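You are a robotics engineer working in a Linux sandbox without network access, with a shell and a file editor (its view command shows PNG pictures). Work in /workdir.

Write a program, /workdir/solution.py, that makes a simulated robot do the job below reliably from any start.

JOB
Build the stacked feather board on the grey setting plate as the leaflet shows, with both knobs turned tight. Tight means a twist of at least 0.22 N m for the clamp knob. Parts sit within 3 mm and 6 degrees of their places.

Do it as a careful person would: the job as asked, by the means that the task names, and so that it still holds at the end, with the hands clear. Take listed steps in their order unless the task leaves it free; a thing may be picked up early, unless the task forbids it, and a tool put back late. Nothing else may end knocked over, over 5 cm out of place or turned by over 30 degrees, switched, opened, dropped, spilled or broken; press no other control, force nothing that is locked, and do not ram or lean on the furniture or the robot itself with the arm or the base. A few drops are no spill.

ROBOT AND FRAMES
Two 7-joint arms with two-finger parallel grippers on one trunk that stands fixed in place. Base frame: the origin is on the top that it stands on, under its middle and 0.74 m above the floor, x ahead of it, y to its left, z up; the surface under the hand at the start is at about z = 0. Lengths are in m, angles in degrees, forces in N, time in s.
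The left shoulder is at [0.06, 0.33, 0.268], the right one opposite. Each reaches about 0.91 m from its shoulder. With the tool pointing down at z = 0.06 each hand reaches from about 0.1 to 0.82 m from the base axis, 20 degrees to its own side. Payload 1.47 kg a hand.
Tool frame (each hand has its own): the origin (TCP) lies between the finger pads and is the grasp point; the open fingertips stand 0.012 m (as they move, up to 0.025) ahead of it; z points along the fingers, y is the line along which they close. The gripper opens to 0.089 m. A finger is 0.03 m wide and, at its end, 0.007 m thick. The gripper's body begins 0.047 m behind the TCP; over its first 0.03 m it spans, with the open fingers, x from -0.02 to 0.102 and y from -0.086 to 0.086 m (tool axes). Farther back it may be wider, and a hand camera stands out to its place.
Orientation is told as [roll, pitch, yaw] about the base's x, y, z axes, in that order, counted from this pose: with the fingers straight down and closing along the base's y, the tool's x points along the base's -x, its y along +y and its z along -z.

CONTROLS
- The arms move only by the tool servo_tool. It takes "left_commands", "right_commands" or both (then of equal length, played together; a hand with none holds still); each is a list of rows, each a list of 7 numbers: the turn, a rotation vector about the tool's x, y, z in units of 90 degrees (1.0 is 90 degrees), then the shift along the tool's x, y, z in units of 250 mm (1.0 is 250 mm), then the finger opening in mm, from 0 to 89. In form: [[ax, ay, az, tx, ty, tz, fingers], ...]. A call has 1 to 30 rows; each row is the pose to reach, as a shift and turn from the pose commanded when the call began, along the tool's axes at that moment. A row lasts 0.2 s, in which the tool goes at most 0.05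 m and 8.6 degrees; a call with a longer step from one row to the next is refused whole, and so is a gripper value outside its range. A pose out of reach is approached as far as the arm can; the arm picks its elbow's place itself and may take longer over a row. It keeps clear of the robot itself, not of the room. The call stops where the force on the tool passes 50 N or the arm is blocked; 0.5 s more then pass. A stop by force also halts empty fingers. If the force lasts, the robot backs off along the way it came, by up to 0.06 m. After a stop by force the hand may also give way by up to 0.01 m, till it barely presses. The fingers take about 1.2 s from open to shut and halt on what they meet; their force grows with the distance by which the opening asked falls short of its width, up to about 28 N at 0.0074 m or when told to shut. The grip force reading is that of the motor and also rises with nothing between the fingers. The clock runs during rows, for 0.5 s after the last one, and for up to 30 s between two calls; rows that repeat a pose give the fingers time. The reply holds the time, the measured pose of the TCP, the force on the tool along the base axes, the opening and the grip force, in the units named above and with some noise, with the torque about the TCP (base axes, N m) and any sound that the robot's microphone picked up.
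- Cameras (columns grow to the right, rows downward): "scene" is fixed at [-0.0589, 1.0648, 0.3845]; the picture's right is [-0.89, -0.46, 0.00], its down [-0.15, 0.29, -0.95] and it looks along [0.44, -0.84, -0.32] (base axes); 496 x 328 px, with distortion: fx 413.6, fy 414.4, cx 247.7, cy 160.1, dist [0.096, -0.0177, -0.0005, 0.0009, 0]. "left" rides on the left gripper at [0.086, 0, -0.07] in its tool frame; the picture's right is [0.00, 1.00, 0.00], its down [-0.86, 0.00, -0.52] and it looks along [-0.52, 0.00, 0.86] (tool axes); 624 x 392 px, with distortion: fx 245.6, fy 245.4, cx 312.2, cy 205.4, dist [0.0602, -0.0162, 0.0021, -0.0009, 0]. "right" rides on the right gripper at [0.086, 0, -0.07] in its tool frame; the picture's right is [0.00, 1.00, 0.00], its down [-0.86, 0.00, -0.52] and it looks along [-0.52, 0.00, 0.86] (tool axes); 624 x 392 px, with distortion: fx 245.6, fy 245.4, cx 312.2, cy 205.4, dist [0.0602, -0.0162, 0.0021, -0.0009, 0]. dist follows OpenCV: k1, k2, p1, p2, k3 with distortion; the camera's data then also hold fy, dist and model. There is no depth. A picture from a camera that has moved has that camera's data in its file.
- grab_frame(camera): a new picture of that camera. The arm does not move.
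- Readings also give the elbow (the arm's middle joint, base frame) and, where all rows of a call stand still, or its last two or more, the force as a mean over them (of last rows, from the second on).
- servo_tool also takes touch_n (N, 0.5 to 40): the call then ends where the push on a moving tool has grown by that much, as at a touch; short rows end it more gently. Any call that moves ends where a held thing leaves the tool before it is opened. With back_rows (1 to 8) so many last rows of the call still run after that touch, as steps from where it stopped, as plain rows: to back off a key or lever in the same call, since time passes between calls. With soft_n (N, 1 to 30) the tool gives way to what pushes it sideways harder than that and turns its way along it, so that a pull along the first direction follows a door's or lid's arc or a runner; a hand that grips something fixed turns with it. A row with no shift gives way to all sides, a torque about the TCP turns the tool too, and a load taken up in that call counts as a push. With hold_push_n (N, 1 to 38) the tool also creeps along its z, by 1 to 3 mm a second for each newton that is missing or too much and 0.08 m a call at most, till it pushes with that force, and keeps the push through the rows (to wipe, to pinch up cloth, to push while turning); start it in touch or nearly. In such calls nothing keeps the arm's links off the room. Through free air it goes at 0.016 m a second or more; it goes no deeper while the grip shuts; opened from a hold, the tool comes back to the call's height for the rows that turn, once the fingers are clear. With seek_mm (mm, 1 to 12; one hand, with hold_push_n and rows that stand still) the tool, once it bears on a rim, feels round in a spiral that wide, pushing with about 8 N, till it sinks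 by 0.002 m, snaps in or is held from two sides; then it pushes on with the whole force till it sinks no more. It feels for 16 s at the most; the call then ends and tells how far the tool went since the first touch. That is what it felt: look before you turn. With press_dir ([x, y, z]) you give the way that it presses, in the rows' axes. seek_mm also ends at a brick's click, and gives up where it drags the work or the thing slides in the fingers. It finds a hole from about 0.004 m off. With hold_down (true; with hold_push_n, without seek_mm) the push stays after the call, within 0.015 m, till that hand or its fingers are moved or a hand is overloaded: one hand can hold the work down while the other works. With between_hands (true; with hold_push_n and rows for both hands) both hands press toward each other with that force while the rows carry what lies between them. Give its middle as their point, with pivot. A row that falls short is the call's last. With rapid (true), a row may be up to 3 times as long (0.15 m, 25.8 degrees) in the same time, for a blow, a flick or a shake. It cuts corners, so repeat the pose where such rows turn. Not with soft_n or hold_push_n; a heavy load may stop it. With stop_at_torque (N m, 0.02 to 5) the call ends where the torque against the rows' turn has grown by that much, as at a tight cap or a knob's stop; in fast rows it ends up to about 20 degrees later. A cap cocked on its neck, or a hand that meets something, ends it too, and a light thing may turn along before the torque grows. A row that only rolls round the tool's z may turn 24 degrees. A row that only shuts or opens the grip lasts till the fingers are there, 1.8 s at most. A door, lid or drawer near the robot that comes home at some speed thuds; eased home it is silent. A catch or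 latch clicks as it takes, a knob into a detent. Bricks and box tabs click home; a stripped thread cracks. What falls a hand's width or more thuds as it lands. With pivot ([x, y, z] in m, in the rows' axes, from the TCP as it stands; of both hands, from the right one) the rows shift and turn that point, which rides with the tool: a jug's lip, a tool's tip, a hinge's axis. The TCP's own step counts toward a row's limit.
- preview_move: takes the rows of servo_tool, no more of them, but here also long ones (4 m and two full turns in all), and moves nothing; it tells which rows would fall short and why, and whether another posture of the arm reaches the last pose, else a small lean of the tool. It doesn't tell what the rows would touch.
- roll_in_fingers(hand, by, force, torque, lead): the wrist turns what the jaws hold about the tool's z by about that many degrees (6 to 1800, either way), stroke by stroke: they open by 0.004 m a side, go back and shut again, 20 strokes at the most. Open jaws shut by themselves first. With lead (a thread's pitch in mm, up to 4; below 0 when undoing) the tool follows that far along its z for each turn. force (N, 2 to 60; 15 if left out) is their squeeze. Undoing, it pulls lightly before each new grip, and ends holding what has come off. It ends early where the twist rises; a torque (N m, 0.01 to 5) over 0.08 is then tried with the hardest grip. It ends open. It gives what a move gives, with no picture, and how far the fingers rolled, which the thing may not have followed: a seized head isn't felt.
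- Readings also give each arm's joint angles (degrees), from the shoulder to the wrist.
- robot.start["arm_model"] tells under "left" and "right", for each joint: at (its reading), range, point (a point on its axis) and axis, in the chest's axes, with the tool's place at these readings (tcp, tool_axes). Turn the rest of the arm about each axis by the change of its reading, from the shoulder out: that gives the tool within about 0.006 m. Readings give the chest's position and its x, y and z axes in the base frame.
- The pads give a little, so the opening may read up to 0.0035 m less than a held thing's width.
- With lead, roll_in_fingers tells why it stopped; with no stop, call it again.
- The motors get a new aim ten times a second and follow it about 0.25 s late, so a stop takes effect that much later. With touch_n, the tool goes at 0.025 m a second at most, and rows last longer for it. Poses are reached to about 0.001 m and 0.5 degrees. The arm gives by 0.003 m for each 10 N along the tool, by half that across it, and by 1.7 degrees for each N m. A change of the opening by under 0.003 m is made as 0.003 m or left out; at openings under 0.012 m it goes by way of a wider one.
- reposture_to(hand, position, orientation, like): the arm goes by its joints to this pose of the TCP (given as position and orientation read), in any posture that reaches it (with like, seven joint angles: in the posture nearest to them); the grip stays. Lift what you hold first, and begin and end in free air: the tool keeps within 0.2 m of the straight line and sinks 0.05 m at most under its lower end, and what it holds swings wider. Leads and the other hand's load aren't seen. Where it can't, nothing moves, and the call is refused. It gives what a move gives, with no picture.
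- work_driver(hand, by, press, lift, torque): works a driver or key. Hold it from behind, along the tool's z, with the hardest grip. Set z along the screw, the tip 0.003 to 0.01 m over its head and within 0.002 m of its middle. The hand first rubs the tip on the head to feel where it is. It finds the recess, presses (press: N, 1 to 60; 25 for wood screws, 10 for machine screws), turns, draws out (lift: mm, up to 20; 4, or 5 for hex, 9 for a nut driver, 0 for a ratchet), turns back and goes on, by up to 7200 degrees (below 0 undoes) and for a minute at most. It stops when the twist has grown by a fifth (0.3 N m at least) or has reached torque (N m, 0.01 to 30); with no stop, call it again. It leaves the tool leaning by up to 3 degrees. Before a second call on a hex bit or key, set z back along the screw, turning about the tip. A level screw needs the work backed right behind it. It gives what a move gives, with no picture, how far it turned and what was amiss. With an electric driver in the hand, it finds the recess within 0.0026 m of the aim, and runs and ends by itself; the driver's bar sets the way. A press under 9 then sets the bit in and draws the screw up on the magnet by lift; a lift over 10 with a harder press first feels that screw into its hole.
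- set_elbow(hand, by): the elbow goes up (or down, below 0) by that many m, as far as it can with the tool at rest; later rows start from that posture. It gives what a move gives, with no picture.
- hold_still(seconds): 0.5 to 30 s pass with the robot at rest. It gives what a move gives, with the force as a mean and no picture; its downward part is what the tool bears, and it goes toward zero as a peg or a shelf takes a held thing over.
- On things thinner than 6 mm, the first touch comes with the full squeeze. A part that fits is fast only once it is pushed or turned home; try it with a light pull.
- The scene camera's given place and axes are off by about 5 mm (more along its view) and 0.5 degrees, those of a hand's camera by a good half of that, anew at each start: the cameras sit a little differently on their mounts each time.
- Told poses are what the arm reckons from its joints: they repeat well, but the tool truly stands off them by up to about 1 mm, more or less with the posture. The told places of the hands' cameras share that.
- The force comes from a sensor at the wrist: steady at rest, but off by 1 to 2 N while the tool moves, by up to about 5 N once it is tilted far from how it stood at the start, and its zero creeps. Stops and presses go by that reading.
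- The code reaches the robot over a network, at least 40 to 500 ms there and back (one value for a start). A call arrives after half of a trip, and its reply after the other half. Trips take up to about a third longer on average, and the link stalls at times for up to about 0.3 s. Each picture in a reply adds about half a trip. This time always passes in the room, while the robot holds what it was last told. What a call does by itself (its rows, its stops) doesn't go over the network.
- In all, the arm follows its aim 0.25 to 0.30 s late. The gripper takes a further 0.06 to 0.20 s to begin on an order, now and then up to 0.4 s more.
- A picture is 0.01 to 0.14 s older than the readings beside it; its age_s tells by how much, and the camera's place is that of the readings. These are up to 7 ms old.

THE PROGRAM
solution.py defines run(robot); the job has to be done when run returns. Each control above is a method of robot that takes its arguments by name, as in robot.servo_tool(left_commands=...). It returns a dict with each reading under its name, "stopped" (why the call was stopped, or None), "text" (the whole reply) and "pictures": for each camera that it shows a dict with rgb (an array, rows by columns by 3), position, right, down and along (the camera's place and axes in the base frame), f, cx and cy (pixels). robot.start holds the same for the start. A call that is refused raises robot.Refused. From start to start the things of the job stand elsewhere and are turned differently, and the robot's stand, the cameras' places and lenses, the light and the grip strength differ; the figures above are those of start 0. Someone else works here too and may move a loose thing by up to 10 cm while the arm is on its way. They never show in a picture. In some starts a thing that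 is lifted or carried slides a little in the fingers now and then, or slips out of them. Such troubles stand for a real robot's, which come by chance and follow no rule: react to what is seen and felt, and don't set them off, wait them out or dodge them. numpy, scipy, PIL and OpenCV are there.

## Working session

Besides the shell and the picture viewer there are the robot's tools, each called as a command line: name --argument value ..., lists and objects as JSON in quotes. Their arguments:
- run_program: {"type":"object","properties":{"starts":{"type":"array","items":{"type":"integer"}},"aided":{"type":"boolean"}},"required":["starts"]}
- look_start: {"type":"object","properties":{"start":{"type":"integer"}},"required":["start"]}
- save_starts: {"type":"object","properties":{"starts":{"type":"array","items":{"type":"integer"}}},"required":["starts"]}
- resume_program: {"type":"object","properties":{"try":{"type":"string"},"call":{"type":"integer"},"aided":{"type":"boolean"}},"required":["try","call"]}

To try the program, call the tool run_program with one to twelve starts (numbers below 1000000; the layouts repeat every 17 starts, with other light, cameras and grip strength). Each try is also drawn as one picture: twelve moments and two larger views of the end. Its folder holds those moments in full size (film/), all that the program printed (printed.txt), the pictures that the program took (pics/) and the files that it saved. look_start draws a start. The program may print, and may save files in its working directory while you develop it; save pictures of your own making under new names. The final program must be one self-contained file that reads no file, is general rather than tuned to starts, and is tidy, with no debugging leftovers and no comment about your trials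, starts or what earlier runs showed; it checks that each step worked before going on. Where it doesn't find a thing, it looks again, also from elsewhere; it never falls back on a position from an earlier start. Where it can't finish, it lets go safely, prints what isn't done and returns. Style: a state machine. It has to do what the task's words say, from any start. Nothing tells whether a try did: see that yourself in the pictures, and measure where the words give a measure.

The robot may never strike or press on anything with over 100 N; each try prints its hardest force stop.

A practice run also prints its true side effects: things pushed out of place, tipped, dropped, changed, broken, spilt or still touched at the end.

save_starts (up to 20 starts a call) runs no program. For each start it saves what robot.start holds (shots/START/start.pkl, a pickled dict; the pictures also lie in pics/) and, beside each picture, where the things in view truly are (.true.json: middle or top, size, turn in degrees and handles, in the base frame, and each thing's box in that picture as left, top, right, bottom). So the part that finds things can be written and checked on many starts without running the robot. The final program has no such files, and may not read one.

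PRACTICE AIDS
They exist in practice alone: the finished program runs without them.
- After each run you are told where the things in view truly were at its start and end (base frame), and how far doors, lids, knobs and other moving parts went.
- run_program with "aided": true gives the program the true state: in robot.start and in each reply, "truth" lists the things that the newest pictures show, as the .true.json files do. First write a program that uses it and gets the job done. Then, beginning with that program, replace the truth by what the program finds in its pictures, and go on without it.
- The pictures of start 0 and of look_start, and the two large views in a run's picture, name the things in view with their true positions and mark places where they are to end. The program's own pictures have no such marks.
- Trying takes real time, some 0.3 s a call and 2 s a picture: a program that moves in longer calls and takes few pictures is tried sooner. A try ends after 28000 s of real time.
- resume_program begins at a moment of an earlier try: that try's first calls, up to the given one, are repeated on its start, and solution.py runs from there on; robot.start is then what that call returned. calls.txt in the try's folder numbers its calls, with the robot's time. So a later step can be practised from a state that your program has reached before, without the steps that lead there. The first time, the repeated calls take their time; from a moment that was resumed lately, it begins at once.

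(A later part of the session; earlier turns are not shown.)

run_program --starts '[5,6,7,8,10,11,12,13,14,15,16]' --aided true

```text
start 5: the program ran to its end; ended at 1268 s after 688 calls; force stops 0; side effects: none; picture: runs/027_start5/film.png
truly, at the start (base frame, m): mitre bar middle [0.46, 0.478, 0.045], turned -93.0 degrees; feather board body middle [0.2, 0.742, 0.01], turned -53.0 degrees; feather middle [0.265, 0.215, 0.008], turned -87.0 degrees; feather middle [0.346, 0.116, 0.008], turned -137.0 degrees; feather middle [0.203, 0.362, 0.008], turned -2.0 degrees; feather middle [0.102, 0.201, 0.008], turned -34.0 degrees; feather board body middle [0.539, 0.782, 0.01], turned -19.0 degrees; feather middle [0.205, 0.045, 0.008], turned -29.0 degrees; feather middle [0.374, 0.243, 0.008], turned 179.0 degrees; feather middle [0.464, 0.124, 0.008], turned 97.0 degrees; feather middle [0.541, 0.172, 0.008], turned -154.0 degrees; feather middle [0.469, 0.3, 0.008], turned -89.0 degrees; spacer middle [0.499, 0.617, 0.014], turned -9.0 degrees; spacer middle [0.3, 0.31, 0.014], turned 46.0 degrees; clamp knob middle [0.516, 0.045, 0.013], turned 60.0 degrees; clamp knob middle [0.284, 0.009, 0.013], turned -81.0 degrees
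truly, at the end (base frame, m): mitre bar middle [0.35, 0.47, 0.053], turned -90.0 degrees; feather board body middle [0.343, 0.47, 0.028], turned -90.0 degrees; feather middle [0.29, 0.502, 0.076], turned -91.0 degrees; feather middle [0.289, 0.534, 0.076], turned -90.0 degrees; feather middle [0.29, 0.502, 0.029], turned -91.0 degrees; feather middle [0.289, 0.405, 0.076], turned -89.0 degrees; feather middle [0.289, 0.438, 0.076], turned -91.0 degrees; feather board body middle [0.343, 0.47, 0.074], turned -90.0 degrees; feather middle [0.289, 0.406, 0.029], turned -91.0 degrees; feather middle [0.289, 0.438, 0.029], turned -91.0 degrees; feather middle [0.289, 0.47, 0.076], turned -90.0 degrees; feather middle [0.29, 0.534, 0.029], turned -92.0 degrees; feather middle [0.29, 0.47, 0.029], turned -91.0 degrees; spacer middle [0.35, 0.392, 0.051], turned -67.0 degrees; spacer middle [0.35, 0.548, 0.051], turned 76.0 degrees; clamp knob middle [0.35, 0.549, 0.096], turned 98.0 degrees

start 6: the program ran to its end; ended at 1294 s after 906 calls; force stops 0; side effects: none; picture: runs/027_start6/film.png
truly, at the start (base frame, m): mitre bar middle [0.425, 0.271, 0.045], turned -100.0 degrees; feather board body middle [0.153, 0.487, 0.01], turned -89.0 degrees; feather middle [0.246, -0.027, 0.008], turned -52.0 degrees; feather middle [0.136, 0.143, 0.008], turned 115.0 degrees; feather middle [0.184, -0.096, 0.008], turned -89.0 degrees; feather middle [0.265, 0.055, 0.008], turned -176.0 degrees; feather middle [0.546, -0.08, 0.008], turned -93.0 degrees; feather board body middle [0.361, 0.497, 0.01], turned 106.0 degrees; feather middle [0.168, 0.293, 0.008], turned -50.0 degrees; feather middle [0.142, 0.077, 0.008], turned -2.0 degrees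; feather middle [0.381, -0.007, 0.008], turned -175.0 degrees; feather middle [0.266, -0.112, 0.008], turned -150.0 degrees; feather middle [0.325, -0.224, 0.008], turned 34.0 degrees; spacer middle [0.424, 0.119, 0.014], turned 169.0 degrees; spacer middle [0.091, -0.032, 0.014], turned -123.0 degrees; clamp knob middle [0.367, 0.083, 0.013], turned -35.0 degrees
truly, at the end (base frame, m): mitre bar middle [0.3, 0.219, 0.053], turned -90.0 degrees; feather board body middle [0.153, 0.487, 0.01], turned -89.0 degrees; feather middle [0.249, -0.026, 0.008], turned -54.0 degrees; feather middle [0.131, 0.147, 0.008], turned 115.0 degrees; feather middle [0.241, -0.091, 0.008], turned 117.0 degrees; feather middle [0.265, 0.055, 0.008], turned -176.0 degrees; feather middle [0.546, -0.08, 0.008], turned -93.0 degrees; feather board body middle [0.294, 0.219, 0.028], turned -90.0 degrees; feather middle [0.479, 0.465, 0.008], turned 29.0 degrees; feather middle [0.175, 0.066, 0.008], turned 110.0 degrees; feather middle [0.38, -0.008, 0.008], turned -175.0 degrees; feather middle [0.24, 0.282, 0.029], turned -90.0 degrees; feather middle [0.326, -0.228, 0.008], turned 33.0 degrees; spacer middle [0.424, 0.119, 0.014], turned 169.0 degrees; spacer middle [0.091, -0.032, 0.014], turned -123.0 degrees; clamp knob middle [0.367, 0.083, 0.013], turned -35.0 degrees

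start 7: the program ran to its end; ended at 1310 s after 666 calls; force stops 0; side effects: none; picture: runs/027_start7/film.png
truly, at the start (base frame, m): mitre bar middle [0.489, 0.124, 0.045], turned -84.0 degrees; feather board body middle [0.264, 0.364, 0.01], turned -91.0 degrees; feather middle [0.288, -0.166, 0.008], turned 32.0 degrees; feather middle [0.24, -0.063, 0.008], turned 42.0 degrees; feather middle [0.546, -0.328, 0.008], turned -157.0 degrees; feather middle [0.327, -0.261, 0.008], turned 109.0 degrees; feather board body middle [0.421, 0.406, 0.01], turned -106.0 degrees; feather middle [0.435, -0.249, 0.008], turned -58.0 degrees; feather middle [0.494, -0.141, 0.008], turned -41.0 degrees; feather middle [0.35, -0.094, 0.008], turned 103.0 degrees; feather middle [0.478, -0.022, 0.008], turned -15.0 degrees; feather middle [0.527, -0.25, 0.008], turned -49.0 degrees; clamp knob middle [0.397, -0.16, 0.013], turned 17.0 degrees; handle knob middle [0.33, -0.719, 0.076], turned -90.0 degrees; pusher handle middle [0.33, -0.62, 0.092], turned -90.0 degrees; riser middle [0.33, -0.62, 0.041], turned -90.0 degrees
truly, at the end (base frame, m): mitre bar middle [0.35, 0.12, 0.053], turned -90.0 degrees; feather board body middle [0.343, 0.12, 0.074], turned -90.0 degrees; feather middle [0.29, 0.183, 0.076], turned -90.0 degrees; feather middle [0.29, 0.087, 0.029], turned -91.0 degrees; feather middle [0.289, 0.087, 0.076], turned -90.0 degrees; feather middle [0.29, 0.055, 0.076], turned -90.0 degrees; feather middle [0.289, 0.055, 0.029], turned -91.0 degrees; feather board body middle [0.343, 0.119, 0.028], turned -90.0 degrees; feather middle [0.289, 0.183, 0.029], turned -90.0 degrees; feather middle [0.289, 0.151, 0.029],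 turned -91.0 degrees; feather middle [0.29, 0.151, 0.076], turned -91.0 degrees; feather middle [0.289, 0.119, 0.029], turned -91.0 degrees; feather middle [0.29, 0.119, 0.076], turned -91.0 degrees; spacer middle [0.35, 0.198, 0.051], turned -52.0 degrees; spacer middle [0.35, 0.041, 0.051], turned 148.0 degrees; clamp knob middle [0.351, 0.198, 0.096], turned 28.0 degrees

start 8: the program ran to its end; ended at 926 s after 693 calls; force stops 0; side effects: none; picture: runs/027_start8/film.png
truly, at the start (base frame, m): mitre bar middle [0.451, -0.015, 0.045], turned -79.0 degrees; feather middle [0.238, -0.186, 0.008], turned -128.0 degrees; feather middle [0.141, 0.03, 0.008], turned 175.0 degrees; feather middle [0.351, -0.328, 0.008], turned -86.0 degrees; feather middle [0.461, -0.216, 0.008], turned -34.0 degrees; feather board body middle [0.377, 0.203, 0.01], turned -41.0 degrees; feather middle [0.518, -0.335, 0.008], turned -42.0 degrees; feather middle [0.279, -0.268, 0.008], turned 102.0 degrees; feather middle [0.189, -0.429, 0.008], turned 126.0 degrees; feather middle [0.3, -0.398, 0.008], turned -175.0 degrees; spacer middle [0.454, -0.482, 0.014], turned -156.0 degrees; spacer middle [0.512, 0.041, 0.014], turned 81.0 degrees; clamp knob middle [0.425, -0.291, 0.013], turned -14.0 degrees; clamp knob middle [0.191, -0.337, 0.013], turned -14.0 degrees; feather board leaflet middle [0.644, -0.03, 0.133], turned -90.0 degrees; handle knob middle [0.33, -0.673, 0.076], turned -90.0 degrees
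truly, at the end (base frame, m): mitre bar middle [0.35, -0.03, 0.053], turned -90.0 degrees; feather board body middle [0.344, -0.03, 0.075], turned -90.0 degrees; feather middle [0.289, -0.094, 0.029], turned -90.0 degrees; feather middle [0.161, -0.096, 0.006], turned 135.0 degrees; feather middle [0.289, -0.062, 0.029], turned -90.0 degrees; feather middle [0.289, 0.034, 0.029], turned -91.0 degrees; feather middle [0.289, 0.002, 0.029], turned -91.0 degrees; feather board body middle [0.342, -0.03, 0.028], turned -90.0 degrees; feather middle [0.291, 0.033, 0.076], turned -90.0 degrees; feather middle [0.289, -0.03, 0.029], turned -91.0 degrees; feather middle [0.291, 0.001, 0.076], turned -91.0 degrees; feather middle [0.189, -0.429, 0.008], turned 126.0 degrees; feather middle [0.291, -0.031, 0.076], turned -91.0 degrees; spacer middle [0.351, -0.108, 0.051], turned -128.0 degrees; clamp knob middle [0.425, -0.291, 0.013], turned -14.0 degrees; clamp knob middle [0.191, -0.337, 0.013], turned -14.0 degrees

start 10: the program ran to its end; ended at 1486 s after 751 calls; force stops 0; side effects: none; picture: runs/027_start10/film.png
truly, at the start (base frame, m): mitre bar middle [0.447, 0.592, 0.045], turned -88.0 degrees; feather board body middle [0.154, 0.808, 0.01], turned -101.0 degrees; feather middle [0.372, 0.345, 0.008], turned -22.0 degrees; feather middle [0.147, 0.598, 0.008], turned -100.0 degrees; feather middle [0.44, 0.289, 0.008], turned -116.0 degrees; feather middle [0.305, 0.222, 0.008], turned -23.0 degrees; feather middle [0.164, 0.483, 0.008], turned -155.0 degrees; feather board body middle [0.39, 0.837, 0.01], turned -105.0 degrees; feather middle [0.142, 0.267, 0.008], turned 178.0 degrees; feather middle [0.441, 0.113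, 0.008], turned -108.0 degrees; feather middle [0.536, 0.175, 0.008], turned 78.0 degrees; feather middle [0.35, 0.095, 0.008], turned 175.0 degrees; feather middle [0.254, 0.356, 0.008], turned -103.0 degrees; spacer middle [0.222, 0.508, 0.014], turned 93.0 degrees; spacer middle [0.492, 0.644, 0.014], turned 178.0 degrees; clamp knob middle [0.482, 0.415, 0.013], turned 88.0 degrees
truly, at the end (base frame, m): mitre bar middle [0.35, 0.57, 0.053], turned -90.0 degrees; feather board body middle [0.342, 0.57, 0.074], turned -90.0 degrees; feather middle [0.29, 0.57, 0.029], turned -91.0 degrees; feather middle [0.289, 0.634, 0.029], turned -91.0 degrees; feather middle [0.29, 0.602, 0.029], turned -91.0 degrees; feather middle [0.29, 0.538, 0.029], turned -91.0 degrees; feather middle [0.288, 0.57, 0.076], turned -91.0 degrees; feather board body middle [0.343, 0.57, 0.028], turned -90.0 degrees; feather middle [0.289, 0.538, 0.076], turned -91.0 degrees; feather middle [0.289, 0.634, 0.076], turned -91.0 degrees; feather middle [0.289, 0.602, 0.076], turned -91.0 degrees; feather middle [0.29, 0.506, 0.029], turned -91.0 degrees; feather middle [0.288, 0.506, 0.076], turned -91.0 degrees; spacer middle [0.35, 0.648, 0.051], turned -152.0 degrees; clamp knob middle [0.35, 0.649, 0.096], turned 94.0 degrees; clamp knob middle [0.35, 0.493, 0.096], turned 22.0 degrees

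start 11: the program ran to its end; ended at 1254 s after 654 calls; force stops 0; side effects: none; picture: runs/027_start11/film.png
truly, at the start (base frame, m): mitre bar middle [0.456, 0.042, 0.045], turned -100.0 degrees; feather board body middle [0.261, 0.302, 0.01], turned 170.0 degrees; feather middle [0.115, 0.007, 0.008], turned 128.0 degrees; feather middle [0.392, -0.193, 0.008], turned -89.0 degrees; feather middle [0.226, 0.1, 0.008], turned -15.0 degrees; feather middle [0.359, -0.075, 0.008], turned 80.0 degrees; feather middle [0.346, -0.304, 0.008], turned -64.0 degrees; feather board body middle [0.514, 0.393, 0.01], turned -152.0 degrees; feather middle [0.209, -0.263, 0.008], turned 74.0 degrees; feather middle [0.275, -0.178, 0.008], turned 15.0 degrees; feather middle [0.569, -0.354, 0.008], turned -176.0 degrees; feather middle [0.505, -0.279, 0.008], turned -145.0 degrees; feather middle [0.241, -0.398, 0.008], turned -99.0 degrees; spacer middle [0.102, -0.228, 0.014], turned -19.0 degrees; spacer middle [0.22, -0.027, 0.014], turned 91.0 degrees; clamp knob middle [0.346, -0.374, 0.013], turned -52.0 degrees
truly, at the end (base frame, m): mitre bar middle [0.35, 0.071, 0.053], turned -90.0 degrees; feather board body middle [0.342, 0.07, 0.074], turned -90.0 degrees; feather middle [0.288, 0.07, 0.076], turned -90.0 degrees; feather middle [0.289, 0.07, 0.029], turned -91.0 degrees; feather middle [0.289, 0.006, 0.029], turned -92.0 degrees; feather middle [0.289, 0.102, 0.029], turned -91.0 degrees; feather board body middle [0.342, 0.07, 0.028], turned -90.0 degrees; feather middle [0.288, 0.006, 0.076], turned -90.0 degrees; feather middle [0.289, 0.038, 0.029], turned -91.0 degrees; feather middle [0.289, 0.102, 0.076], turned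 -91.0 degrees; feather middle [0.289, 0.134, 0.076], turned -90.0 degrees; feather middle [0.289, 0.038, 0.076], turned -91.0 degrees; spacer middle [0.35, -0.008, 0.051], turned 9.0 degrees; clamp knob middle [0.351, -0.008, 0.096], turned -12.0 degrees; clamp knob middle [0.349, 0.148, 0.096], turned -154.0 degrees; pusher handle middle [0.33, -0.67, 0.092], turned -90.0 degrees

start 12: the program ran to its end; ended at 1451 s after 846 calls; force stops 0; side effects: none; picture: runs/027_start12/film.png
truly, at the start (base frame, m): mitre bar middle [0.392, 0.234, 0.045], turned -87.0 degrees; feather board body middle [0.213, 0.482, 0.01], turned -124.0 degrees; feather middle [0.376, -0.024, 0.008], turned 151.0 degrees; feather middle [0.23, -0.07, 0.008], turned 122.0 degrees; feather board body middle [0.401, 0.504, 0.01], turned -102.0 degrees; feather middle [0.403, -0.132, 0.008], turned 57.0 degrees; feather middle [0.269, 0.053, 0.008], turned 138.0 degrees; feather middle [0.607, -0.053, 0.008], turned 103.0 degrees; feather middle [0.479, -0.063, 0.008], turned -153.0 degrees; feather middle [0.307, -0.14, 0.008], turned -139.0 degrees; spacer middle [0.178, 0.237, 0.014], turned -163.0 degrees; spacer middle [0.364, 0.045, 0.014], turned 46.0 degrees; clamp knob middle [0.455, 0.208, 0.013], turned -155.0 degrees; clamp knob middle [0.326, -0.213, 0.013], turned -47.0 degrees; feather board leaflet middle [0.594, 0.22, 0.133], turned -90.0 degrees; handle knob middle [0.28, -0.423, 0.076], turned -90.0 degrees
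truly, at the end (base frame, m): mitre bar middle [0.3, 0.22, 0.053], turned 90.0 degrees; feather board body middle [0.293, 0.22, 0.074], turned -90.0 degrees; feather middle [0.239, 0.156, 0.076], turned -91.0 degrees; feather middle [0.24, 0.284, 0.076], turned -91.0 degrees; feather middle [0.239, 0.22, 0.029], turned -91.0 degrees; feather middle [0.239, 0.156, 0.029], turned -91.0 degrees; feather middle [0.24, 0.22, 0.076], turned -91.0 degrees; feather board body middle [0.293, 0.22, 0.028], turned -90.0 degrees; feather middle [0.239, 0.188, 0.029], turned -91.0 degrees; feather middle [0.24, 0.252, 0.076], turned -91.0 degrees; feather middle [0.239, 0.188, 0.076], turned -91.0 degrees; feather middle [0.24, 0.252, 0.029], turned -91.0 degrees; feather middle [0.24, 0.284, 0.029], turned -91.0 degrees; spacer middle [0.3, 0.142, 0.051], turned -100.0 degrees; spacer middle [0.3, 0.298, 0.051], turned 76.0 degrees; clamp knob middle [0.299, 0.143, 0.096], turned 108.0 degrees

start 13: the program ran to its end; ended at 1630 s after 909 calls; force stops 0; side effects: none; picture: runs/027_start13/film.png
truly, at the start (base frame, m): mitre bar middle [0.423, 0.236, 0.045], turned -102.0 degrees; feather board body middle [0.125, 0.485, 0.01], turned 10.0 degrees; feather middle [0.108, 0.152, 0.008], turned -64.0 degrees; feather middle [0.175, -0.22, 0.008], turned 75.0 degrees; feather middle [0.171, -0.02, 0.008], turned -107.0 degrees; feather middle [0.355, 0.058, 0.008], turned 122.0 degrees; feather middle [0.437, -0.247, 0.008], turned -105.0 degrees; feather board body middle [0.378, 0.497, 0.01], turned 178.0 degrees; feather middle [0.13, 0.051, 0.008], turned -42.0 degrees; feather middle [0.19, 0.213, 0.008], turned -125.0 degrees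; feather middle [0.26, -0.034, 0.008], turned -4.0 degrees; feather middle [0.373, -0.149, 0.008], turned -115.0 degrees; feather middle [0.259, -0.218, 0.008], turned 57.0 degrees; spacer middle [0.428, 0.089, 0.014], turned -159.0 degrees; spacer middle [0.326, -0.005, 0.014], turned -128.0 degrees; clamp knob middle [0.338, -0.083, 0.013], turned -85.0 degrees
truly, at the end (base frame, m): mitre bar middle [0.3, 0.22, 0.053], turned -90.0 degrees; feather board body middle [0.125, 0.485, 0.01], turned 10.0 degrees; feather middle [0.108, 0.152, 0.008], turned -64.0 degrees; feather middle [0.175, -0.22, 0.008], turned 75.0 degrees; feather middle [0.24, 0.283, 0.029], turned -90.0 degrees; feather middle [0.355, 0.058, 0.008], turned 122.0 degrees; feather middle [0.437, -0.248, 0.008], turned -105.0 degrees; feather board body middle [0.293, 0.22, 0.028], turned -90.0 degrees; feather middle [0.13, 0.051, 0.008], turned -46.0 degrees; feather middle [0.399, 0.367, 0.008], turned 29.0 degrees; feather middle [0.263, -0.035, 0.008], turned -7.0 degrees; feather middle [0.321, -0.159, 0.008], turned -109.0 degrees; feather middle [0.259, -0.218, 0.008], turned 57.0 degrees; spacer middle [0.428, 0.089, 0.014], turned -159.0 degrees; spacer middle [0.326, -0.005, 0.014], turned -128.0 degrees; clamp knob middle [0.338, -0.083, 0.013], turned -85.0 degrees

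start 14: the program ran to its end; ended at 1053 s after 608 calls; force stops 0; side effects: none; picture: runs/027_start14/film.png
truly, at the start (base frame, m): mitre bar middle [0.436, 0.295, 0.045], turned -93.0 degrees; feather board body middle [0.198, 0.519, 0.01], turned -65.0 degrees; feather middle [0.246, -0.092, 0.008], turned 5.0 degrees; feather middle [0.175, 0.228, 0.008], turned 9.0 degrees; feather middle [0.282, 0.03, 0.008], turned 170.0 degrees; feather middle [0.164, -0.161, 0.008], turned 179.0 degrees; feather middle [0.47, -0.003, 0.008], turned -69.0 degrees; feather board body middle [0.453, 0.563, 0.01], turned -87.0 degrees; feather middle [0.083, 0.217, 0.008], turned -167.0 degrees; feather middle [0.119, 0.07, 0.008], turned -138.0 degrees; feather middle [0.492, 0.116, 0.008], turned 84.0 degrees; feather middle [0.404, 0.003, 0.008], turned -12.0 degrees; feather middle [0.353, 0.079, 0.008], turned -161.0 degrees; spacer middle [0.369, -0.184, 0.014], turned 57.0 degrees; spacer middle [0.572, -0.073, 0.014], turned -154.0 degrees; clamp knob middle [0.492, 0.348, 0.013], turned 173.0 degrees
truly, at the end (base frame, m): mitre bar middle [0.35, 0.271, 0.053], turned 90.0 degrees; feather board body middle [0.344, 0.271, 0.074], turned -90.0 degrees; feather middle [0.289, 0.206, 0.029], turned -91.0 degrees; feather middle [0.291, 0.271, 0.076], turned -91.0 degrees; feather middle [0.291, 0.303, 0.076], turned -91.0 degrees; feather middle [0.29, 0.239, 0.076], turned -91.0 degrees; feather middle [0.289, 0.302, 0.029], turned -91.0 degrees; feather board body middle [0.343, 0.27, 0.028], turned -90.0 degrees; feather middle [0.29, 0.207, 0.076], turned -92.0 degrees; feather middle [0.289, 0.27, 0.029], turned -91.0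 degrees; feather middle [0.291, 0.335, 0.076], turned -91.0 degrees; feather middle [0.289, 0.238, 0.029], turned -91.0 degrees; feather middle [0.29, 0.334, 0.029], turned -91.0 degrees; spacer middle [0.351, 0.349, 0.051], turned 116.0 degrees; spacer middle [0.35, 0.192, 0.051], turned -153.0 degrees; clamp knob middle [0.35, 0.349, 0.096], turned 133.0 degrees

start 15: the program ran to its end; ended at 1303 s after 644 calls; force stops 0; side effects: none; picture: runs/027_start15/film.png
truly, at the start (base frame, m): mitre bar middle [0.442, 0.211, 0.045], turned -96.0 degrees; feather board body middle [0.236, 0.507, 0.01], turned -146.0 degrees; feather middle [0.272, 0.043, 0.008], turned 16.0 degrees; feather middle [0.395, -0.238, 0.008], turned 22.0 degrees; feather middle [0.278, -0.063, 0.008], turned 143.0 degrees; feather middle [0.486, 0.032, 0.008], turned 102.0 degrees; feather middle [0.24, -0.166, 0.008], turned -116.0 degrees; feather board body middle [0.45, 0.438, 0.01], turned -104.0 degrees; feather middle [0.446, -0.15, 0.008], turned -54.0 degrees; feather middle [0.349, 0.008, 0.008], turned 117.0 degrees; feather middle [0.198, 0.191, 0.008], turned 142.0 degrees; feather middle [0.601, -0.072, 0.008], turned 116.0 degrees; feather middle [0.245, -0.265, 0.008], turned 25.0 degrees; spacer middle [0.499, 0.097, 0.014], turned 68.0 degrees; spacer middle [0.181, 0.292, 0.014], turned 149.0 degrees; clamp knob middle [0.455, -0.054, 0.013], turned -52.0 degrees
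truly, at the end (base frame, m): mitre bar middle [0.35, 0.221, 0.053], turned -90.0 degrees; feather board body middle [0.341, 0.221, 0.074], turned -90.0 degrees; feather middle [0.289, 0.22, 0.029], turned -90.0 degrees; feather middle [0.289, 0.188, 0.029], turned -90.0 degrees; feather middle [0.287, 0.253, 0.076], turned -91.0 degrees; feather middle [0.287, 0.157, 0.076], turned -91.0 degrees; feather middle [0.289, 0.284, 0.029], turned -90.0 degrees; feather board body middle [0.343, 0.221, 0.028], turned -90.0 degrees; feather middle [0.289, 0.252, 0.029], turned -90.0 degrees; feather middle [0.287, 0.285, 0.076], turned -91.0 degrees; feather middle [0.289, 0.156, 0.029], turned -90.0 degrees; feather middle [0.287, 0.221, 0.076], turned -91.0 degrees; feather middle [0.287, 0.189, 0.076], turned -91.0 degrees; spacer middle [0.35, 0.299, 0.051], turned 97.0 degrees; spacer middle [0.35, 0.143, 0.051], turned 120.0 degrees; clamp knob middle [0.351, 0.298, 0.096], turned -44.0 degrees

start 16: the program ran to its end; ended at 1217 s after 757 calls; force stops 0; side effects: none; picture: runs/027_start16/film.png
truly, at the start (base frame, m): mitre bar middle [0.453, 0.276, 0.045], turned -89.0 degrees; feather board body middle [0.147, 0.568, 0.01], turned -99.0 degrees; feather middle [0.296, 0.089, 0.008], turned 148.0 degrees; feather middle [0.211, -0.185, 0.008], turned -131.0 degrees; feather middle [0.45, 0.051, 0.008], turned 134.0 degrees; feather middle [0.408, -0.052, 0.008], turned 55.0 degrees; feather board body middle [0.336, 0.535, 0.01], turned 59.0 degrees; feather middle [0.5, 0.337, 0.008], turned 178.0 degrees; feather middle [0.217, 0.038, 0.008], turned -162.0 degrees; feather middle [0.21, 0.233, 0.008], turned 96.0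 degrees; feather middle [0.511, -0.041, 0.008], turned 3.0 degrees; feather middle [0.099, -0.019, 0.008], turned -71.0 degrees; spacer middle [0.391, -0.223, 0.014], turned -133.0 degrees; spacer middle [0.303, -0.08, 0.014], turned 7.0 degrees; clamp knob middle [0.331, 0.017, 0.013], turned 111.0 degrees; clamp knob middle [0.408, 0.13, 0.013], turned 103.0 degrees
truly, at the end (base frame, m): mitre bar middle [0.35, 0.271, 0.053], turned -90.0 degrees; feather board body middle [0.343, 0.27, 0.028], turned -90.0 degrees; feather middle [0.289, 0.302, 0.029], turned -91.0 degrees; feather middle [0.288, 0.207, 0.076], turned -91.0 degrees; feather middle [0.288, 0.206, 0.029], turned -91.0 degrees; feather middle [0.289, 0.271, 0.029], turned -91.0 degrees; feather middle [0.289, 0.335, 0.029], turned -91.0 degrees; feather board body middle [0.342, 0.27, 0.074], turned -91.0 degrees; feather middle [0.29, 0.335, 0.076], turned -92.0 degrees; feather middle [0.289, 0.303, 0.076], turned -91.0 degrees; feather middle [0.288, 0.239, 0.076], turned -92.0 degrees; feather middle [0.289, 0.238, 0.029], turned -91.0 degrees; feather middle [0.289, 0.271, 0.076], turned -92.0 degrees; spacer middle [0.35, 0.348, 0.051], turned -72.0 degrees; spacer middle [0.35, 0.192, 0.051], turned 37.0 degrees; clamp knob middle [0.35, 0.349, 0.096], turned 134.0 degrees
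```

```bash
cd /workdir; cat > fl <<'E'
#!/bin/bash
# fault summary of a run
for d in /workdir/runs/$1*; do echo "== ${d##*/}"; grep -E "^[a-z_]+: |Not done|built|Error|^No " $d/log.txt | sed 's/(stopped[^:]*: /(/; s/; the commanded.*//' | cut -c1-${W:-130} | awk '{if(!($0 in n))o[++k]=$0; n[$0]++} END{for(i=1;i<=k;i++)print "  " n[o[i]] "x " o[i]}'; done
E
chmod +x fl; ./fl 027
```

```text
== 027_start10
  1x lower: the feather stops short of its seat
  3x line_up: the feather has slid in the fingers
  2x line_up: the spacer has slid in the fingers
  1x carry: the left arm cannot go there (it found no way there; nothing moved)
  1x The feather board is built.
== 027_start11
  2x line_up: the mitre bar has slid in the fingers
  1x take: the feather has been moved
  1x The feather board is built.
== 027_start12
  1x line_up: the mitre bar does not go in
  2x carry: the right arm cannot go there (it found no way there; nothing moved)
  1x take: the feather is out of reach this way
  6x approach: the left arm has no clear route
  4x carry: the left arm has no clear route
  1x carry: the right arm was stopped (the held thing left the tool
  1x The feather board is built.
== 027_start13
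  1x carry: the left arm cannot go there (it found no way there; nothing moved)
  38x carry: the right arm cannot go there (it found no way there; nothing moved)
  1x take: the feather has been moved
  1x Not done: feather, feather, feather, feather, spacer, spacer, body, feather, feather, feather, feather, feather, knob, knob
== 027_start14
  1x carry: the left arm cannot go there (it found no way there; nothing moved)
  1x The feather board is built.
== 027_start15
  1x take: the feather is not between the fingers
  1x ight_finger_force: 27.7
  1x right_elbow: [0.1261, -0.1751, 0.514]
  1x enter: the right hand fell short
  1x right_finger_force: 27.7
  1x right_elbow: [0.112, -0.2108, 0.536]
  1x recover: the right hand fell short
  1x The feather board is built.
== 027_start16
  1x line_up: the mitre bar has slid in the fingers
  2x lower: the feather stops short of its seat
  2x take: the feather is out of reach this way
  6x take: the fingers met something beside the feather
  1x The feather board is built.
== 027_start5
  1x take: the feather is out of reach this way
  2x carry: the left arm cannot go there (it found no way there; nothing moved)
  1x carry: the left arm has no clear route
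  1x The feather board is built.
== 027_start6
  1x line_up: the feather has slid in the fingers
  37x carry: the right arm cannot go there (it found no way there; nothing moved)
  1x take: the right hand was stopped (the held thing left the tool
  1x recover: the right hand was stopped (the held thing left the tool
  1x Not done: feather, feather, feather, feather, spacer, spacer, body, feather, feather, feather, feather, feather, knob, knob
== 027_start7
  1x take: the feather has been moved
  1x The feather board is built.
== 027_start8
  1x take: the body has been moved
  1x line_up: the feather has slid in the fingers
  1x carry: the left arm was stopped (the held thing left the tool
  37x approach: the feather is not where it was
  1x Not done: feather, feather, knob, knob
```

```bash
cd /workdir && for r in 026_start0 026_start9 027_start10 027_start12 027_start13 027_start14 027_start5 027_start6; do echo "== $r"; grep -B3 -m2 "cannot go there" runs/$r/log.txt | grep -v -e "^   close" -e "^   gap" -e "^--" | sed 's/  */ /g; s/\[ /[/g' | cut -c1-120; done; grep -n -i refus runs/027_start13/calls.txt | head -3; sed -n 95,110p runs/027_start13/calls.txt
```

```text
== 026_start0
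 check body [0.05 -0.57] 0.1 0.40 0.96 check spacer [0.43 0.35] 0.0 0.47 0.93
[choose call 246 t 407]
 (0, 78.0) spacer [224. 242.] right [74. 27. -0. 91. -0. 63. 74.] gap 11 lean 0 
approach: the right arm cannot go there (it found no way there; nothing moved)
== 026_start9
 None feather [111. 425.] left [-58. -34. 0. 159. -4. 95. -6.] gap 4 lean 40 
carry: the left arm cannot go there (it found no way there; nothing moved)
== 027_start10
 None feather [134. 255.] left [83. -39. 1. 162. -14. 94. -20.] gap 11 lean 40 
carry: the left arm cannot go there (it found no way there; nothing moved)
== 027_start12
 (1, -24.0) feather [255. 49.] right [60. -0. -0. 128. -0. 53. -138.] gap 6 lean 0 
carry: the right arm cannot go there (it found no way there; nothing moved)
 (1, -24.0) feather [71. 85.] right [32. -3. 56. 127. -2. 66. -20.] gap 11 lean 12 
carry: the right arm cannot go there (it found no way there; nothing moved)
== 027_start13
 None feather [194. 200.] left [6. -44. 42. 155. 13. 86. 145.] gap 4 lean 28 
carry: the left arm cannot go there (it found no way there; nothing moved)
 (0, -24.0) feather [379. -161.] right [32. -17. 0. 145. 0. 53. 86.] gap 25 lean 0 
carry: the right arm cannot go there (it found no way there; nothing moved)
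== 027_start14
 None feather [79. 203.] left [50. -48. 33. 159. 13. 91. 154.] gap 3 lean 28 
carry: the left arm cannot go there (it found no way there; nothing moved)
== 027_start5
 None feather [211. 372.] left [-31. -44. -1. 162. 12. 87. -156.] gap 27 lean 28 
carry: the left arm cannot go there (it found no way there; nothing moved)
 None feather [210. 372.] left [-41. -43. -1. 162. 14. 85. -152.] gap 15 lean 28 
carry: the left arm cannot go there (it found no way there; nothing moved)
== 027_start6
 (0, -24.0) feather [259. -26.] right [60. -20. 0. 147. 0. 53. 52.] gap 37 lean 0 
carry: the right arm cannot go there (it found no way there; nothing moved)
 (0, -24.0) feather [374. -20.] right [46. 3. 0. 123. 0. 54. 160.] gap 36 lean 0 
carry: the right arm cannot go there (it found no way there; nothing moved)
95 212.6 s servo_tool
96 214.1 s servo_tool
97 215.3 s servo_tool
98 217.0 s servo_tool
99 218.7 s servo_tool
100 221.0 s servo_tool
101 221.5 s grab_frame
102 224.3 s reposture_to
103 226.2 s servo_tool
104 226.6 s grab_frame
105 228.0 s preview_move
106 229.4 s servo_tool
107 231.7 s servo_tool
108 232.2 s grab_frame
109 235.1 s servo_tool
110 237.1 s servo_tool
```

```bash
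cd /workdir && sh() { grep -B$3 -A${4:-0} -E "$2" runs/$1/log.txt | grep -v "^\[" | sed 's/  */ /g; s/\[ /[/g' | cut -c1-125; }; echo "-- 16"; sh 027_start16 "stops short|fingers met|slid|out of reach" 4 | head -75; echo "-- 10"; sh 027_start10 "stops short|slid" 2
```

```text
-- 16
 (0, 0) mitre bar [453. 276.] right [56. 58. 0. 39. 0. 83. 145.] gap 19 lean 0 
 close [0.06 -0.13] 0.0 0.69 0.98
 gap 18.7 [-0.28 -0.03 0.2 ]
 base [-0.26 0.39 -0.51] -0.0 0.41 0.94 held [-0.46 0.3 ] 0.23 0.98 slide [-0.92 0.27 -3.84] 3.0 0.95
line_up: the mitre bar has slid in the fingers
--
 (0, 0) mitre bar [454. 276.] left [11. -9. -0. 136. -0. 52. -78.] gap 19 lean 0 
 close [-0.3 -0.25] 0.0 0.67 0.97
 gap 18.7 [0.13 0.35 0. ]
 base [0.5 -0.5 -0.58] 0.1 0.42 0.93 held [0.63 0.37] 0.22 0.98 slide [0.35 0.35 -2.48] 2.0 1.00
--
 (0, 0) body [154. 567.] left [-76. -43. 0. 163. -0. 61. 6.] gap 41 lean 0 
 close [0.4 0.29] -0.1 0.84 0.85
 gap 32.9 [0.39 0.38 -0.09]
 base [0.03 0.16 -0.31] 0.0 0.20 0.60 held [-0.47 0.4 ] 0.67 0.71 slide [-0.56 0.4 0.16] 0.3 0.87
--
 (0, -56.0) feather [518. -30.] right [32. 14. 0. 110. -0. 57. -32.] gap 38 lean 0 
 close [-0.23 0.41] 0.3 1.00 0.85
 gap 7.9 [-0.47 -0.27 0.24]
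 base [0.7 0.49 0.2 ] 0.1 0.48 0.85 held [2.46 0.58] 0.92 0.67 slide [1.05 0.53 2.93] 0.6 0.95
 enter (0, 0) [0.03 -0.33 -6.2 ] [0.1 1.2 -0.2] False
lower: the feather stops short of its seat
--
 (0, -56.0) feather [403. -40.] right [37. -1. 0. 128. -0. 53. -78.] gap 38 lean 0 
 close [-0.04 0.44] 0.0 1.00 0.95
 gap 7.9 [0.31 0.27 -0.66]
 base [1.02 -1.34 0.16] -0.0 0.49 0.89 held [0.79 0.33] 0.84 0.91 slide [1.51 0.51 -1.16] 1.4 0.96
--
 (0, -24.0) feather [283. 83.] right [60. 8. 0. 117. -0. 55. -149.] gap 31 lean 0 
 close [-0.03 0.02] 0.0 1.00 0.98
 gap 7.9 [0.31 0.32 0.14]
 base [0.49 0.22 0.03] 0.1 0.58 0.87 held [0.77 0.32] 0.86 0.72 slide [1.61 0.5 -1.34] 1.3 0.93
--
 (0, 8.0) feather [436. 49.] right [44. 19. 0. 102. -0. 59. -151.] gap 38 lean 0 
 close [0.01 0.14] 0.0 1.00 0.95
 gap 7.9 [0.42 0.24 0.04]
 base [0.64 0.21 -0.23] 0.0 0.61 0.78 held [0.44 0.28] 0.86 0.74 slide [1.45 0.53 -1.26] 1.7 0.91
--
 (0, 40.0) feather [515. -30.] right [32. 13. 0. 110. -0. 57. -30.] gap 38 lean 0 
 close [-0.24 0.06] 0.2 1.00 0.87
 gap 7.9 [0.31 -0.12 -0.06]
 base [0.75 0.41 -0.43] 0.0 0.59 0.82 held [0.19 0.35] 0.84 0.75 slide [1.13 0.48 -1.15] 1.4 0.87
--
 (0, 72.0) feather [215. -198.] left [74. 14. 0. 110. -0. 57. 4.] gap 38 lean 0 
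 close [0.43 0.4 ] 0.4 1.00 0.89
 gap 7.9 [0.68 0.18 -0.06]
 base [0.92 0.31 0.25] 0.0 0.53 0.85 held [0.94 0.46] 0.84 0.79 slide [1.72 0.75 -0.99] 2.1 0.89
--
 (0, -78.0) spacer [391. -223.] left [59. 38. 0. 73. -0. 69. -1.] gap 45 lean 0 
 close [-0.26 -0.23] 0.0 1.00 0.98
 gap 26.9 [0.19 0.14 -0.27]
 base [0.02 0.39 0.02] 0.1 0.22 0.99 held [0.1 0.44] 0.52 0.93 slide [0.26 0.46 -0.22] 0.2 0.95
--
 (0, 78.0) spacer [302. -79.] left [59. 5. -0. 121. -0. 54. -1.] gap 45 lean 0 
 close [0.02 0.13] 0.0 1.00 0.99
 gap 25.9 [-0.3 0.52 -0.47]
 base [0.11 0.25 -0.14] 0.0 0.14 1.00 held [0.19 0.29] 0.49 0.53 slide [1.08 0.36 -1.23] 0.6 0.96
--
 (1, 0) body [329. 538.] left [-33. -18. 0. 146. -0. 53. 26.] gap 41 lean 0 
 close [0.18 -0.49] 0.0 0.85 0.91
 gap 32.9 [-0.07 0.33 0.11]
 base [0.01 0.11 -0.23] -0.0 0.12 0.54 held [0.28 0.43] 0.64 0.76 slide [0.23 0.48 -0.03] 0.2 0.89
--
 (1, -56.0) feather [213. 25.] left [61. -25. 0. 151. 0. 54. -40.] gap 38 lean 0 place strained
 close [0.48 0.06] -0.1 1.00 0.82
 gap 7.9 [-0.01 -0.53 -0.26]
 base [0.2 0.02 -0.2 ] 0.2 0.50 0.78 held [1.93 0.93] 0.89 0.68 slide [0.78 0.86 2.53] 0.7 0.91
 enter (0, 0) [-0.32 -0.14 -3.51] [-1.1 0.1 0.4] False
 lowered [-0.18 -0.36 8.9 ] [-0.4 -0.5 0.8] True
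lower: the feather stops short of its seat
--
 (1, -56.0) feather [492. 326.] left [-2. -1. -0. 128. -0. 53. -124.] gap 17 lean 0 place strained
 close [-0.01 0.04] -0.4 1.00 0.92
 gap 7.9 [-0.22 0.16 -0.26]
 base [1.06 -0.15 0.59] -1.4 0.50 0.38 held [0.79 0.6 ] 0.83 0.81 slide [1.43 0.88 -1.3 ] 1.2 0.88
-- 10
 close [0.4 -0.13] -0.0 0.69 0.93
 gap 18.7 [-0.28 0.38 0.1 ]
 base [-0.67 0.09 -0.33] -0.1 0.42 0.88 held [0.22 0.37] 0.23 1.00 slide [-0.27 0.35 -2.69] 2.4 1.00
--
 close [0.17 -0.42] -0.0 0.84 0.99
 gap 32.8 [-0.33 0.06 0.01]
 base [-0.32 -0.4 -0.16] 0.0 0.25 0.60 held [0.26 0.09] 0.65 0.75 slide [0.22 0.16 -0.07] 0.1 0.87
--
 close [0.53 -0.04] -0.4 1.00 0.82
 gap 7.9 [0.22 0.1 0.04]
 base [-0.21 0.53 0.05] -0.1 0.50 0.89 held [0.47 0.34] 0.84 0.89 slide [0.98 0.48 -0.56] 1.5 0.90
 enter (0, 0) [0.01 0.18 -4.15] [0. -0.3 0.9] False
 lowered [0.27 0.6 4. ] [0.1 0.2 0.4] True
lower: the feather stops short of its seat
--
 close [0.32 -0.04] 0.2 1.00 0.84
 gap 7.9 [-0.01 0.19 0.14]
 base [-0.14 -0.63 -0.28] 0.0 0.50 0.88 held [0.35 0.29] 0.84 0.77 slide [1.15 0.45 -0.78] 1.5 0.91
--
 close [0.15 -0.37] 0.2 1.00 0.88
 gap 7.9 [0.21 0.22 0.04]
 base [-0.25 0.01 -0.09] 0.1 0.59 0.89 held [0.29 0.39] 0.83 0.71 slide [1.17 0.46 -1.46] 0.9 0.87
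--
 close [-0.32 0. ] -0.2 1.00 0.90
 gap 7.9 [0.04 -0.47 0.24]
 base [-0.35 -0.02 -0.03] 0.1 0.63 0.83 held [1.24 0.57] 0.87 0.69 slide [3.59 0.43 -4.57] 2.7 0.75
line_up: the feather has slid in the fingers
--
 close [0.16 0.44] 0.2 1.00 0.83
 gap 7.9 [-0. 0.21 -0.06]
 base [-0.23 -0.09 -0.17] 0.1 0.65 0.82 held [0.56 0.36] 0.84 0.74 slide [1.47 0.48 -1.22] 1.5 0.83
--
 close [0.39 0.36] -0.1 1.00 0.92
 gap 7.9 [-0.06 0.03 0.14]
 base [-0.3 0.07 -0.02] 0.1 0.61 0.90 held [0.79 0.31] 0.86 0.80 slide [1.54 0.47 -0.89] 1.9 0.89
--
 close [0.45 -0.24] -0.8 1.00 0.82
 gap 7.9 [-0.37 -0.08 0.24]
 base [-0.03 -0.03 0.18] -0.1 0.56 0.85 held [0.2 0.39] 0.83 0.87 slide [0.62 0.48 -0.71] 0.9 0.90
--
 close [-0.21 0.48] 0.0 1.00 0.97
 gap 27.3 [-0.04 0.51 0.23]
 base [-0.29 0.08 0.07] -0.1 0.34 0.80 held [-0.2 0.35] 0.54 0.89 slide [2.15 0.36 -3.42] 0.7 0.72
line_up: the spacer has slid in the fingers
--
 close [-0.22 -0.07] 0.0 1.00 0.96
 gap 26.8 [-0.29 0.34 0.33]
 base [-0.63 0.44 0.65] -0.0 0.34 0.72 held [0.4 0.29] 0.52 0.95 slide [2.96 0.24 -4.14] 0.9 0.71
line_up: the spacer has slid in the fingers
--
 close [-0.33 0.29] 0.0 1.00 0.97
 gap 27.3 [0.43 0.14 0.43]
 base [-0.22 0.13 -0.45] 0.0 0.32 0.68 held [-1.13 0.41] 0.56 0.72 slide [1.23 0.41 -2.97] 0.6 0.73
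--
 close [-0.13 0.32] 0.0 1.00 0.97
 gap 26.8 [0.15 0.06 0.53]
 base [-0.13 0.1 -0.78] -0.0 0.28 1.00 held [-0.9 0.1] 0.52 0.60 slide [-0.04 0.16 -0.47] 0.9 0.97
--
 close [-0.82 0.22] -0.0 0.84 0.88
 gap 32.8 [-0.07 0.38 -0.19]
 base [-0.49 -0.01 -0.49] 0.0 0.11 0.78 held [0.41 0.21] 0.67 0.48 slide [0.3 0.3 -0.32] 0.3 0.87
--
 close [0.29 0.08] -0.3 1.00 0.92
 gap 7.9 [-0.12 -0.05 0.34]
 base [-0.3 0.17 -0.02] 0.0 0.51 0.76 held [0.35 0.29] 0.84 0.83 slide [1.07 0.46 -0.84] 1.7 0.87
--
 close [0.32 -0.01] 0.2 1.00 0.96
 gap 7.9 [-0.14 0.24 -0.26]
 base [-0.39 0.06 -0.14] 0.1 0.58 0.78 held [1.96 0.57] 0.89 0.68 slide [6.13 0.46 -7.87] 4.8 0.73
line_up: the feather has slid in the fingers
--
 close [0.55 0.4 ] 0.5 1.00 0.99
 gap 7.9 [0.1 0.01 -0.06]
 base [-0.2 -0.09 -0.23] 0.1 0.58 0.82 held [1.94 0.66] 0.89 0.68 slide [6.62 0.56 -8.77] 5.4 0.76
line_up: the feather has slid in the fingers
--
 close [0.67 0.45] 0.3 1.00 0.98
 gap 7.9 [0.3 -0.19 0.34]
 base [-0.39 0.09 0.12] 0.0 0.58 0.81 held [0.91 0.3 ] 0.86 0.83 slide [1.5 0.53 -0.56] 1.9 0.93
--
 close [0.21 0.7 ] 0.3 1.00 0.95
 gap 7.9 [0.51 -0.3 0.14]
 base [-0.32 -0.07 0.2 ] 0.1 0.63 0.85 held [0.7 0.38] 0.84 0.87 slide [0.97 0.47 -0.26] 1.4 0.87
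--
 close [0.25 -0.33] -0.4 1.00 0.90
 gap 7.9 [-0.59 0.08 -0.16]
 base [-0.07 0.14 -0.17] 0.0 0.62 0.85 held [-0.02 0.25] 0.83 0.83 slide [0.58 0.47 -0.52] 1.1 0.86
--
 close [0.33 0.36] 0.6 1.00 0.88
 gap 7.9 [0.3 0.12 -0.46]
 base [0.16 0.02 0.15] -0.0 0.57 0.88 held [0.72 0.37] 0.83 0.88 slide [1.12 0.52 -0.62] 0.8 0.90
--
 close [-0.04 1.17] -0.1 1.00 0.61
 gap 42.0 [0.21 0.28 -0.28]
 base [-0.7 -0.09 -0.37] 0.0 0.26 0.98 held [-0.27 0.15] 1.00 0.69 slide [-0.04 0.12 0. ] 0.0 0.60
--
 close [0.56 -0. ] -0.1 1.00 0.64
 gap 42.0 [0.05 0.19 -0.18]
 base [-0.54 0.1 -0.31] -0.0 0.08 1.00 held [-0.64 0.06] 1.00 0.74 slide [-0.4 0.04 -0. ] 0.0 0.62
```

```bash
cd /workdir && sh() { grep -B$3 -A${4:-0} -E "$2" runs/$1/log.txt | sed 's/  */ /g; s/\[ /[/g' | cut -c1-125; }; echo "-- 11"; sh 027_start11 "slid in" 1; echo "-- 12"; sh 027_start12 "not go in" 14 | grep -v base; sh 027_start12 "no clear route" 2 | head -24;  echo "-- 15"; sh 027_start15 "not between" 4;  sh 027_start15 "^enter: " 12 16 | cut -c1-100
```

```text
-- 11
 base [-0.19 0.01 0.48] -0.1 0.41 0.66 held [0.43 -1.12] 0.22 0.86 slide [-0.24 -1.09 -3.19] 3.0 1.00
line_up: the mitre bar has slid in the fingers
--
 base [-0.06 -0.01 0.35] -0.0 0.41 0.72 held [0.41 -1.06] 0.22 0.89 slide [-0.22 -1.01 -3.31] 2.9 0.98
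line_up: the mitre bar has slid in the fingers
-- 12
 close [-0.17 -0.13] 0.1 0.67 1.00
 gap 18.8 [0.42 -0.01 -0.1 ]
 enter (0, 0) [0.55 -0.1 -0.45] [0.1 0.1 -0.5] True
 enter (0, 0) [0.61 -0.53 -1.03] [0.3 -1.1 0.7] True
 enter (0, 0.5) [0.7 -0.74 -0.93] [0.1 -1.1 0.9] True
 enter (0, -0.5) [0.41 -0.18 0.39] [-0.1 -1.6 0.8] True
 enter (0, 1) [-0.55 -0.04 1.11] [0.9 -0.2 -0.1] True
 enter (0, -1) [-0.34 -0.04 -0.41] [0.1 -0.4 0. ] True
line_up: the mitre bar does not go in
[choose call 463 t 754]
 (1, 8.0) feather [71. 85.] left [86. -38. -0. 160. 0. 58. -166.] gap 3 lean 0 place strained
approach: the left arm has no clear route
--
 close [-0.38 0.16] 0.0 1.00 1.00
 gap 11.2 [0.1 -0.03 -0.01]
carry: the left arm has no clear route
--
[choose call 485 t 783]
 None feather [71. 85.] right [39. 2. 51. 124. -7. 70. -15.] gap 16 lean 15 
approach: the left arm has no clear route
--
 close [-0.34 -0.11] -0.1 1.00 0.99
 gap 8.0 [-0.03 0.25 0.24]
carry: the left arm has no clear route
--
[choose call 507 t 816]
 None feather [71. 85.] left [86. -38. -0. 160. 0. 58. 14.] gap 3 lean 0 
approach: the left arm has no clear route
--
[choose call 510 t 818]
 None feather [71. 86.] left [30. -51. 34. 161. -132. -44. 138.] gap 29 lean 28 
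approach: the left arm has no clear route
--
-- 15
[choose call 106 t 213]
 (0, -24.0) feather [461. -152.] right [25. -6. 0. 134. -0. 52. 19.] gap 38 lean 0 
 close [-0.05 0.31] -0.3 1.00 0.88
 gap 0.0 [-0.2 -0.08 -0.06]
take: the feather is not between the fingers
 check body [0.02 -1.13] 0.3 0.71 0.95 check feather [-0.11 -0.03] -0.1 0.68 1.00
[choose call 184 t 352]
 (0, 72.0) feather [472. 37.] right [39. 21. 0. 99. -0. 60. -123.] gap 21 lean 0 
 close [0.12 -0.22] -0.1 1.00 0.99
 gap 8.1 [0.07 -0.25 0.34]
 base [-0.18 -0.23 -0.59] -0.1 0.54 0.88 held [0.79 0.33] 0.89 0.79 slide [0.07 0.09 1.54] 1.3 0.95
ight_finger_force: 27.7
right_joint angles: [67.2, 24.2, -0.8, 113.0, -0.2, 42.4, 96.3]
right_elbow: [0.1261, -0.1751, 0.514]
right joints allow a turn about the tool's z of: [110.0, -310.0]
chest position: [-0.0002, 0.0, 0.2679]
chest axes: [[1.0, 0.0, 0.0001], [0.0, 1.0, 0.0], [-0.0001, 0.0, 1.0]]
enter: the right hand fell short
[recover call 204 t 396]
: 0.0081
right_finger_force: 27.7
right_joint angles: [66.4, 15.7, -0.1, 107.8, 0.1, 56.5, 95.8]
right_elbow: [0.112, -0.2108, 0.536]
right joints allow a turn about the tool's z of: [80.0, -280.0]
chest position: [-0.0002, 0.0, 0.2679]
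chest axes: [[1.0, 0.0, 0.0], [0.0, 1.0, 0.0], [0.0, 0.0, 1.0]]
recover: the right hand fell short
[recover call 206 t 399]
 set down [-0.22 0.66 7.8 ] True
[choose call 215 t 416]
 (0, 72.0) feather [185. 186.] right [74. 18. 0. 104. -0. 58. -128.] gap 26 lean 0 
 close [-0.92 -0.43] 0.2 1.00 0.97
 gap 8.1 [0.17 0.28 0.04]
 base [0.52 -0.26 -0.57] -0.0 0.54 0.88 held [-0.23 0.04] 0.84 0.74 slide [1.1 0.1 -1.89] 1.6 0.92
```

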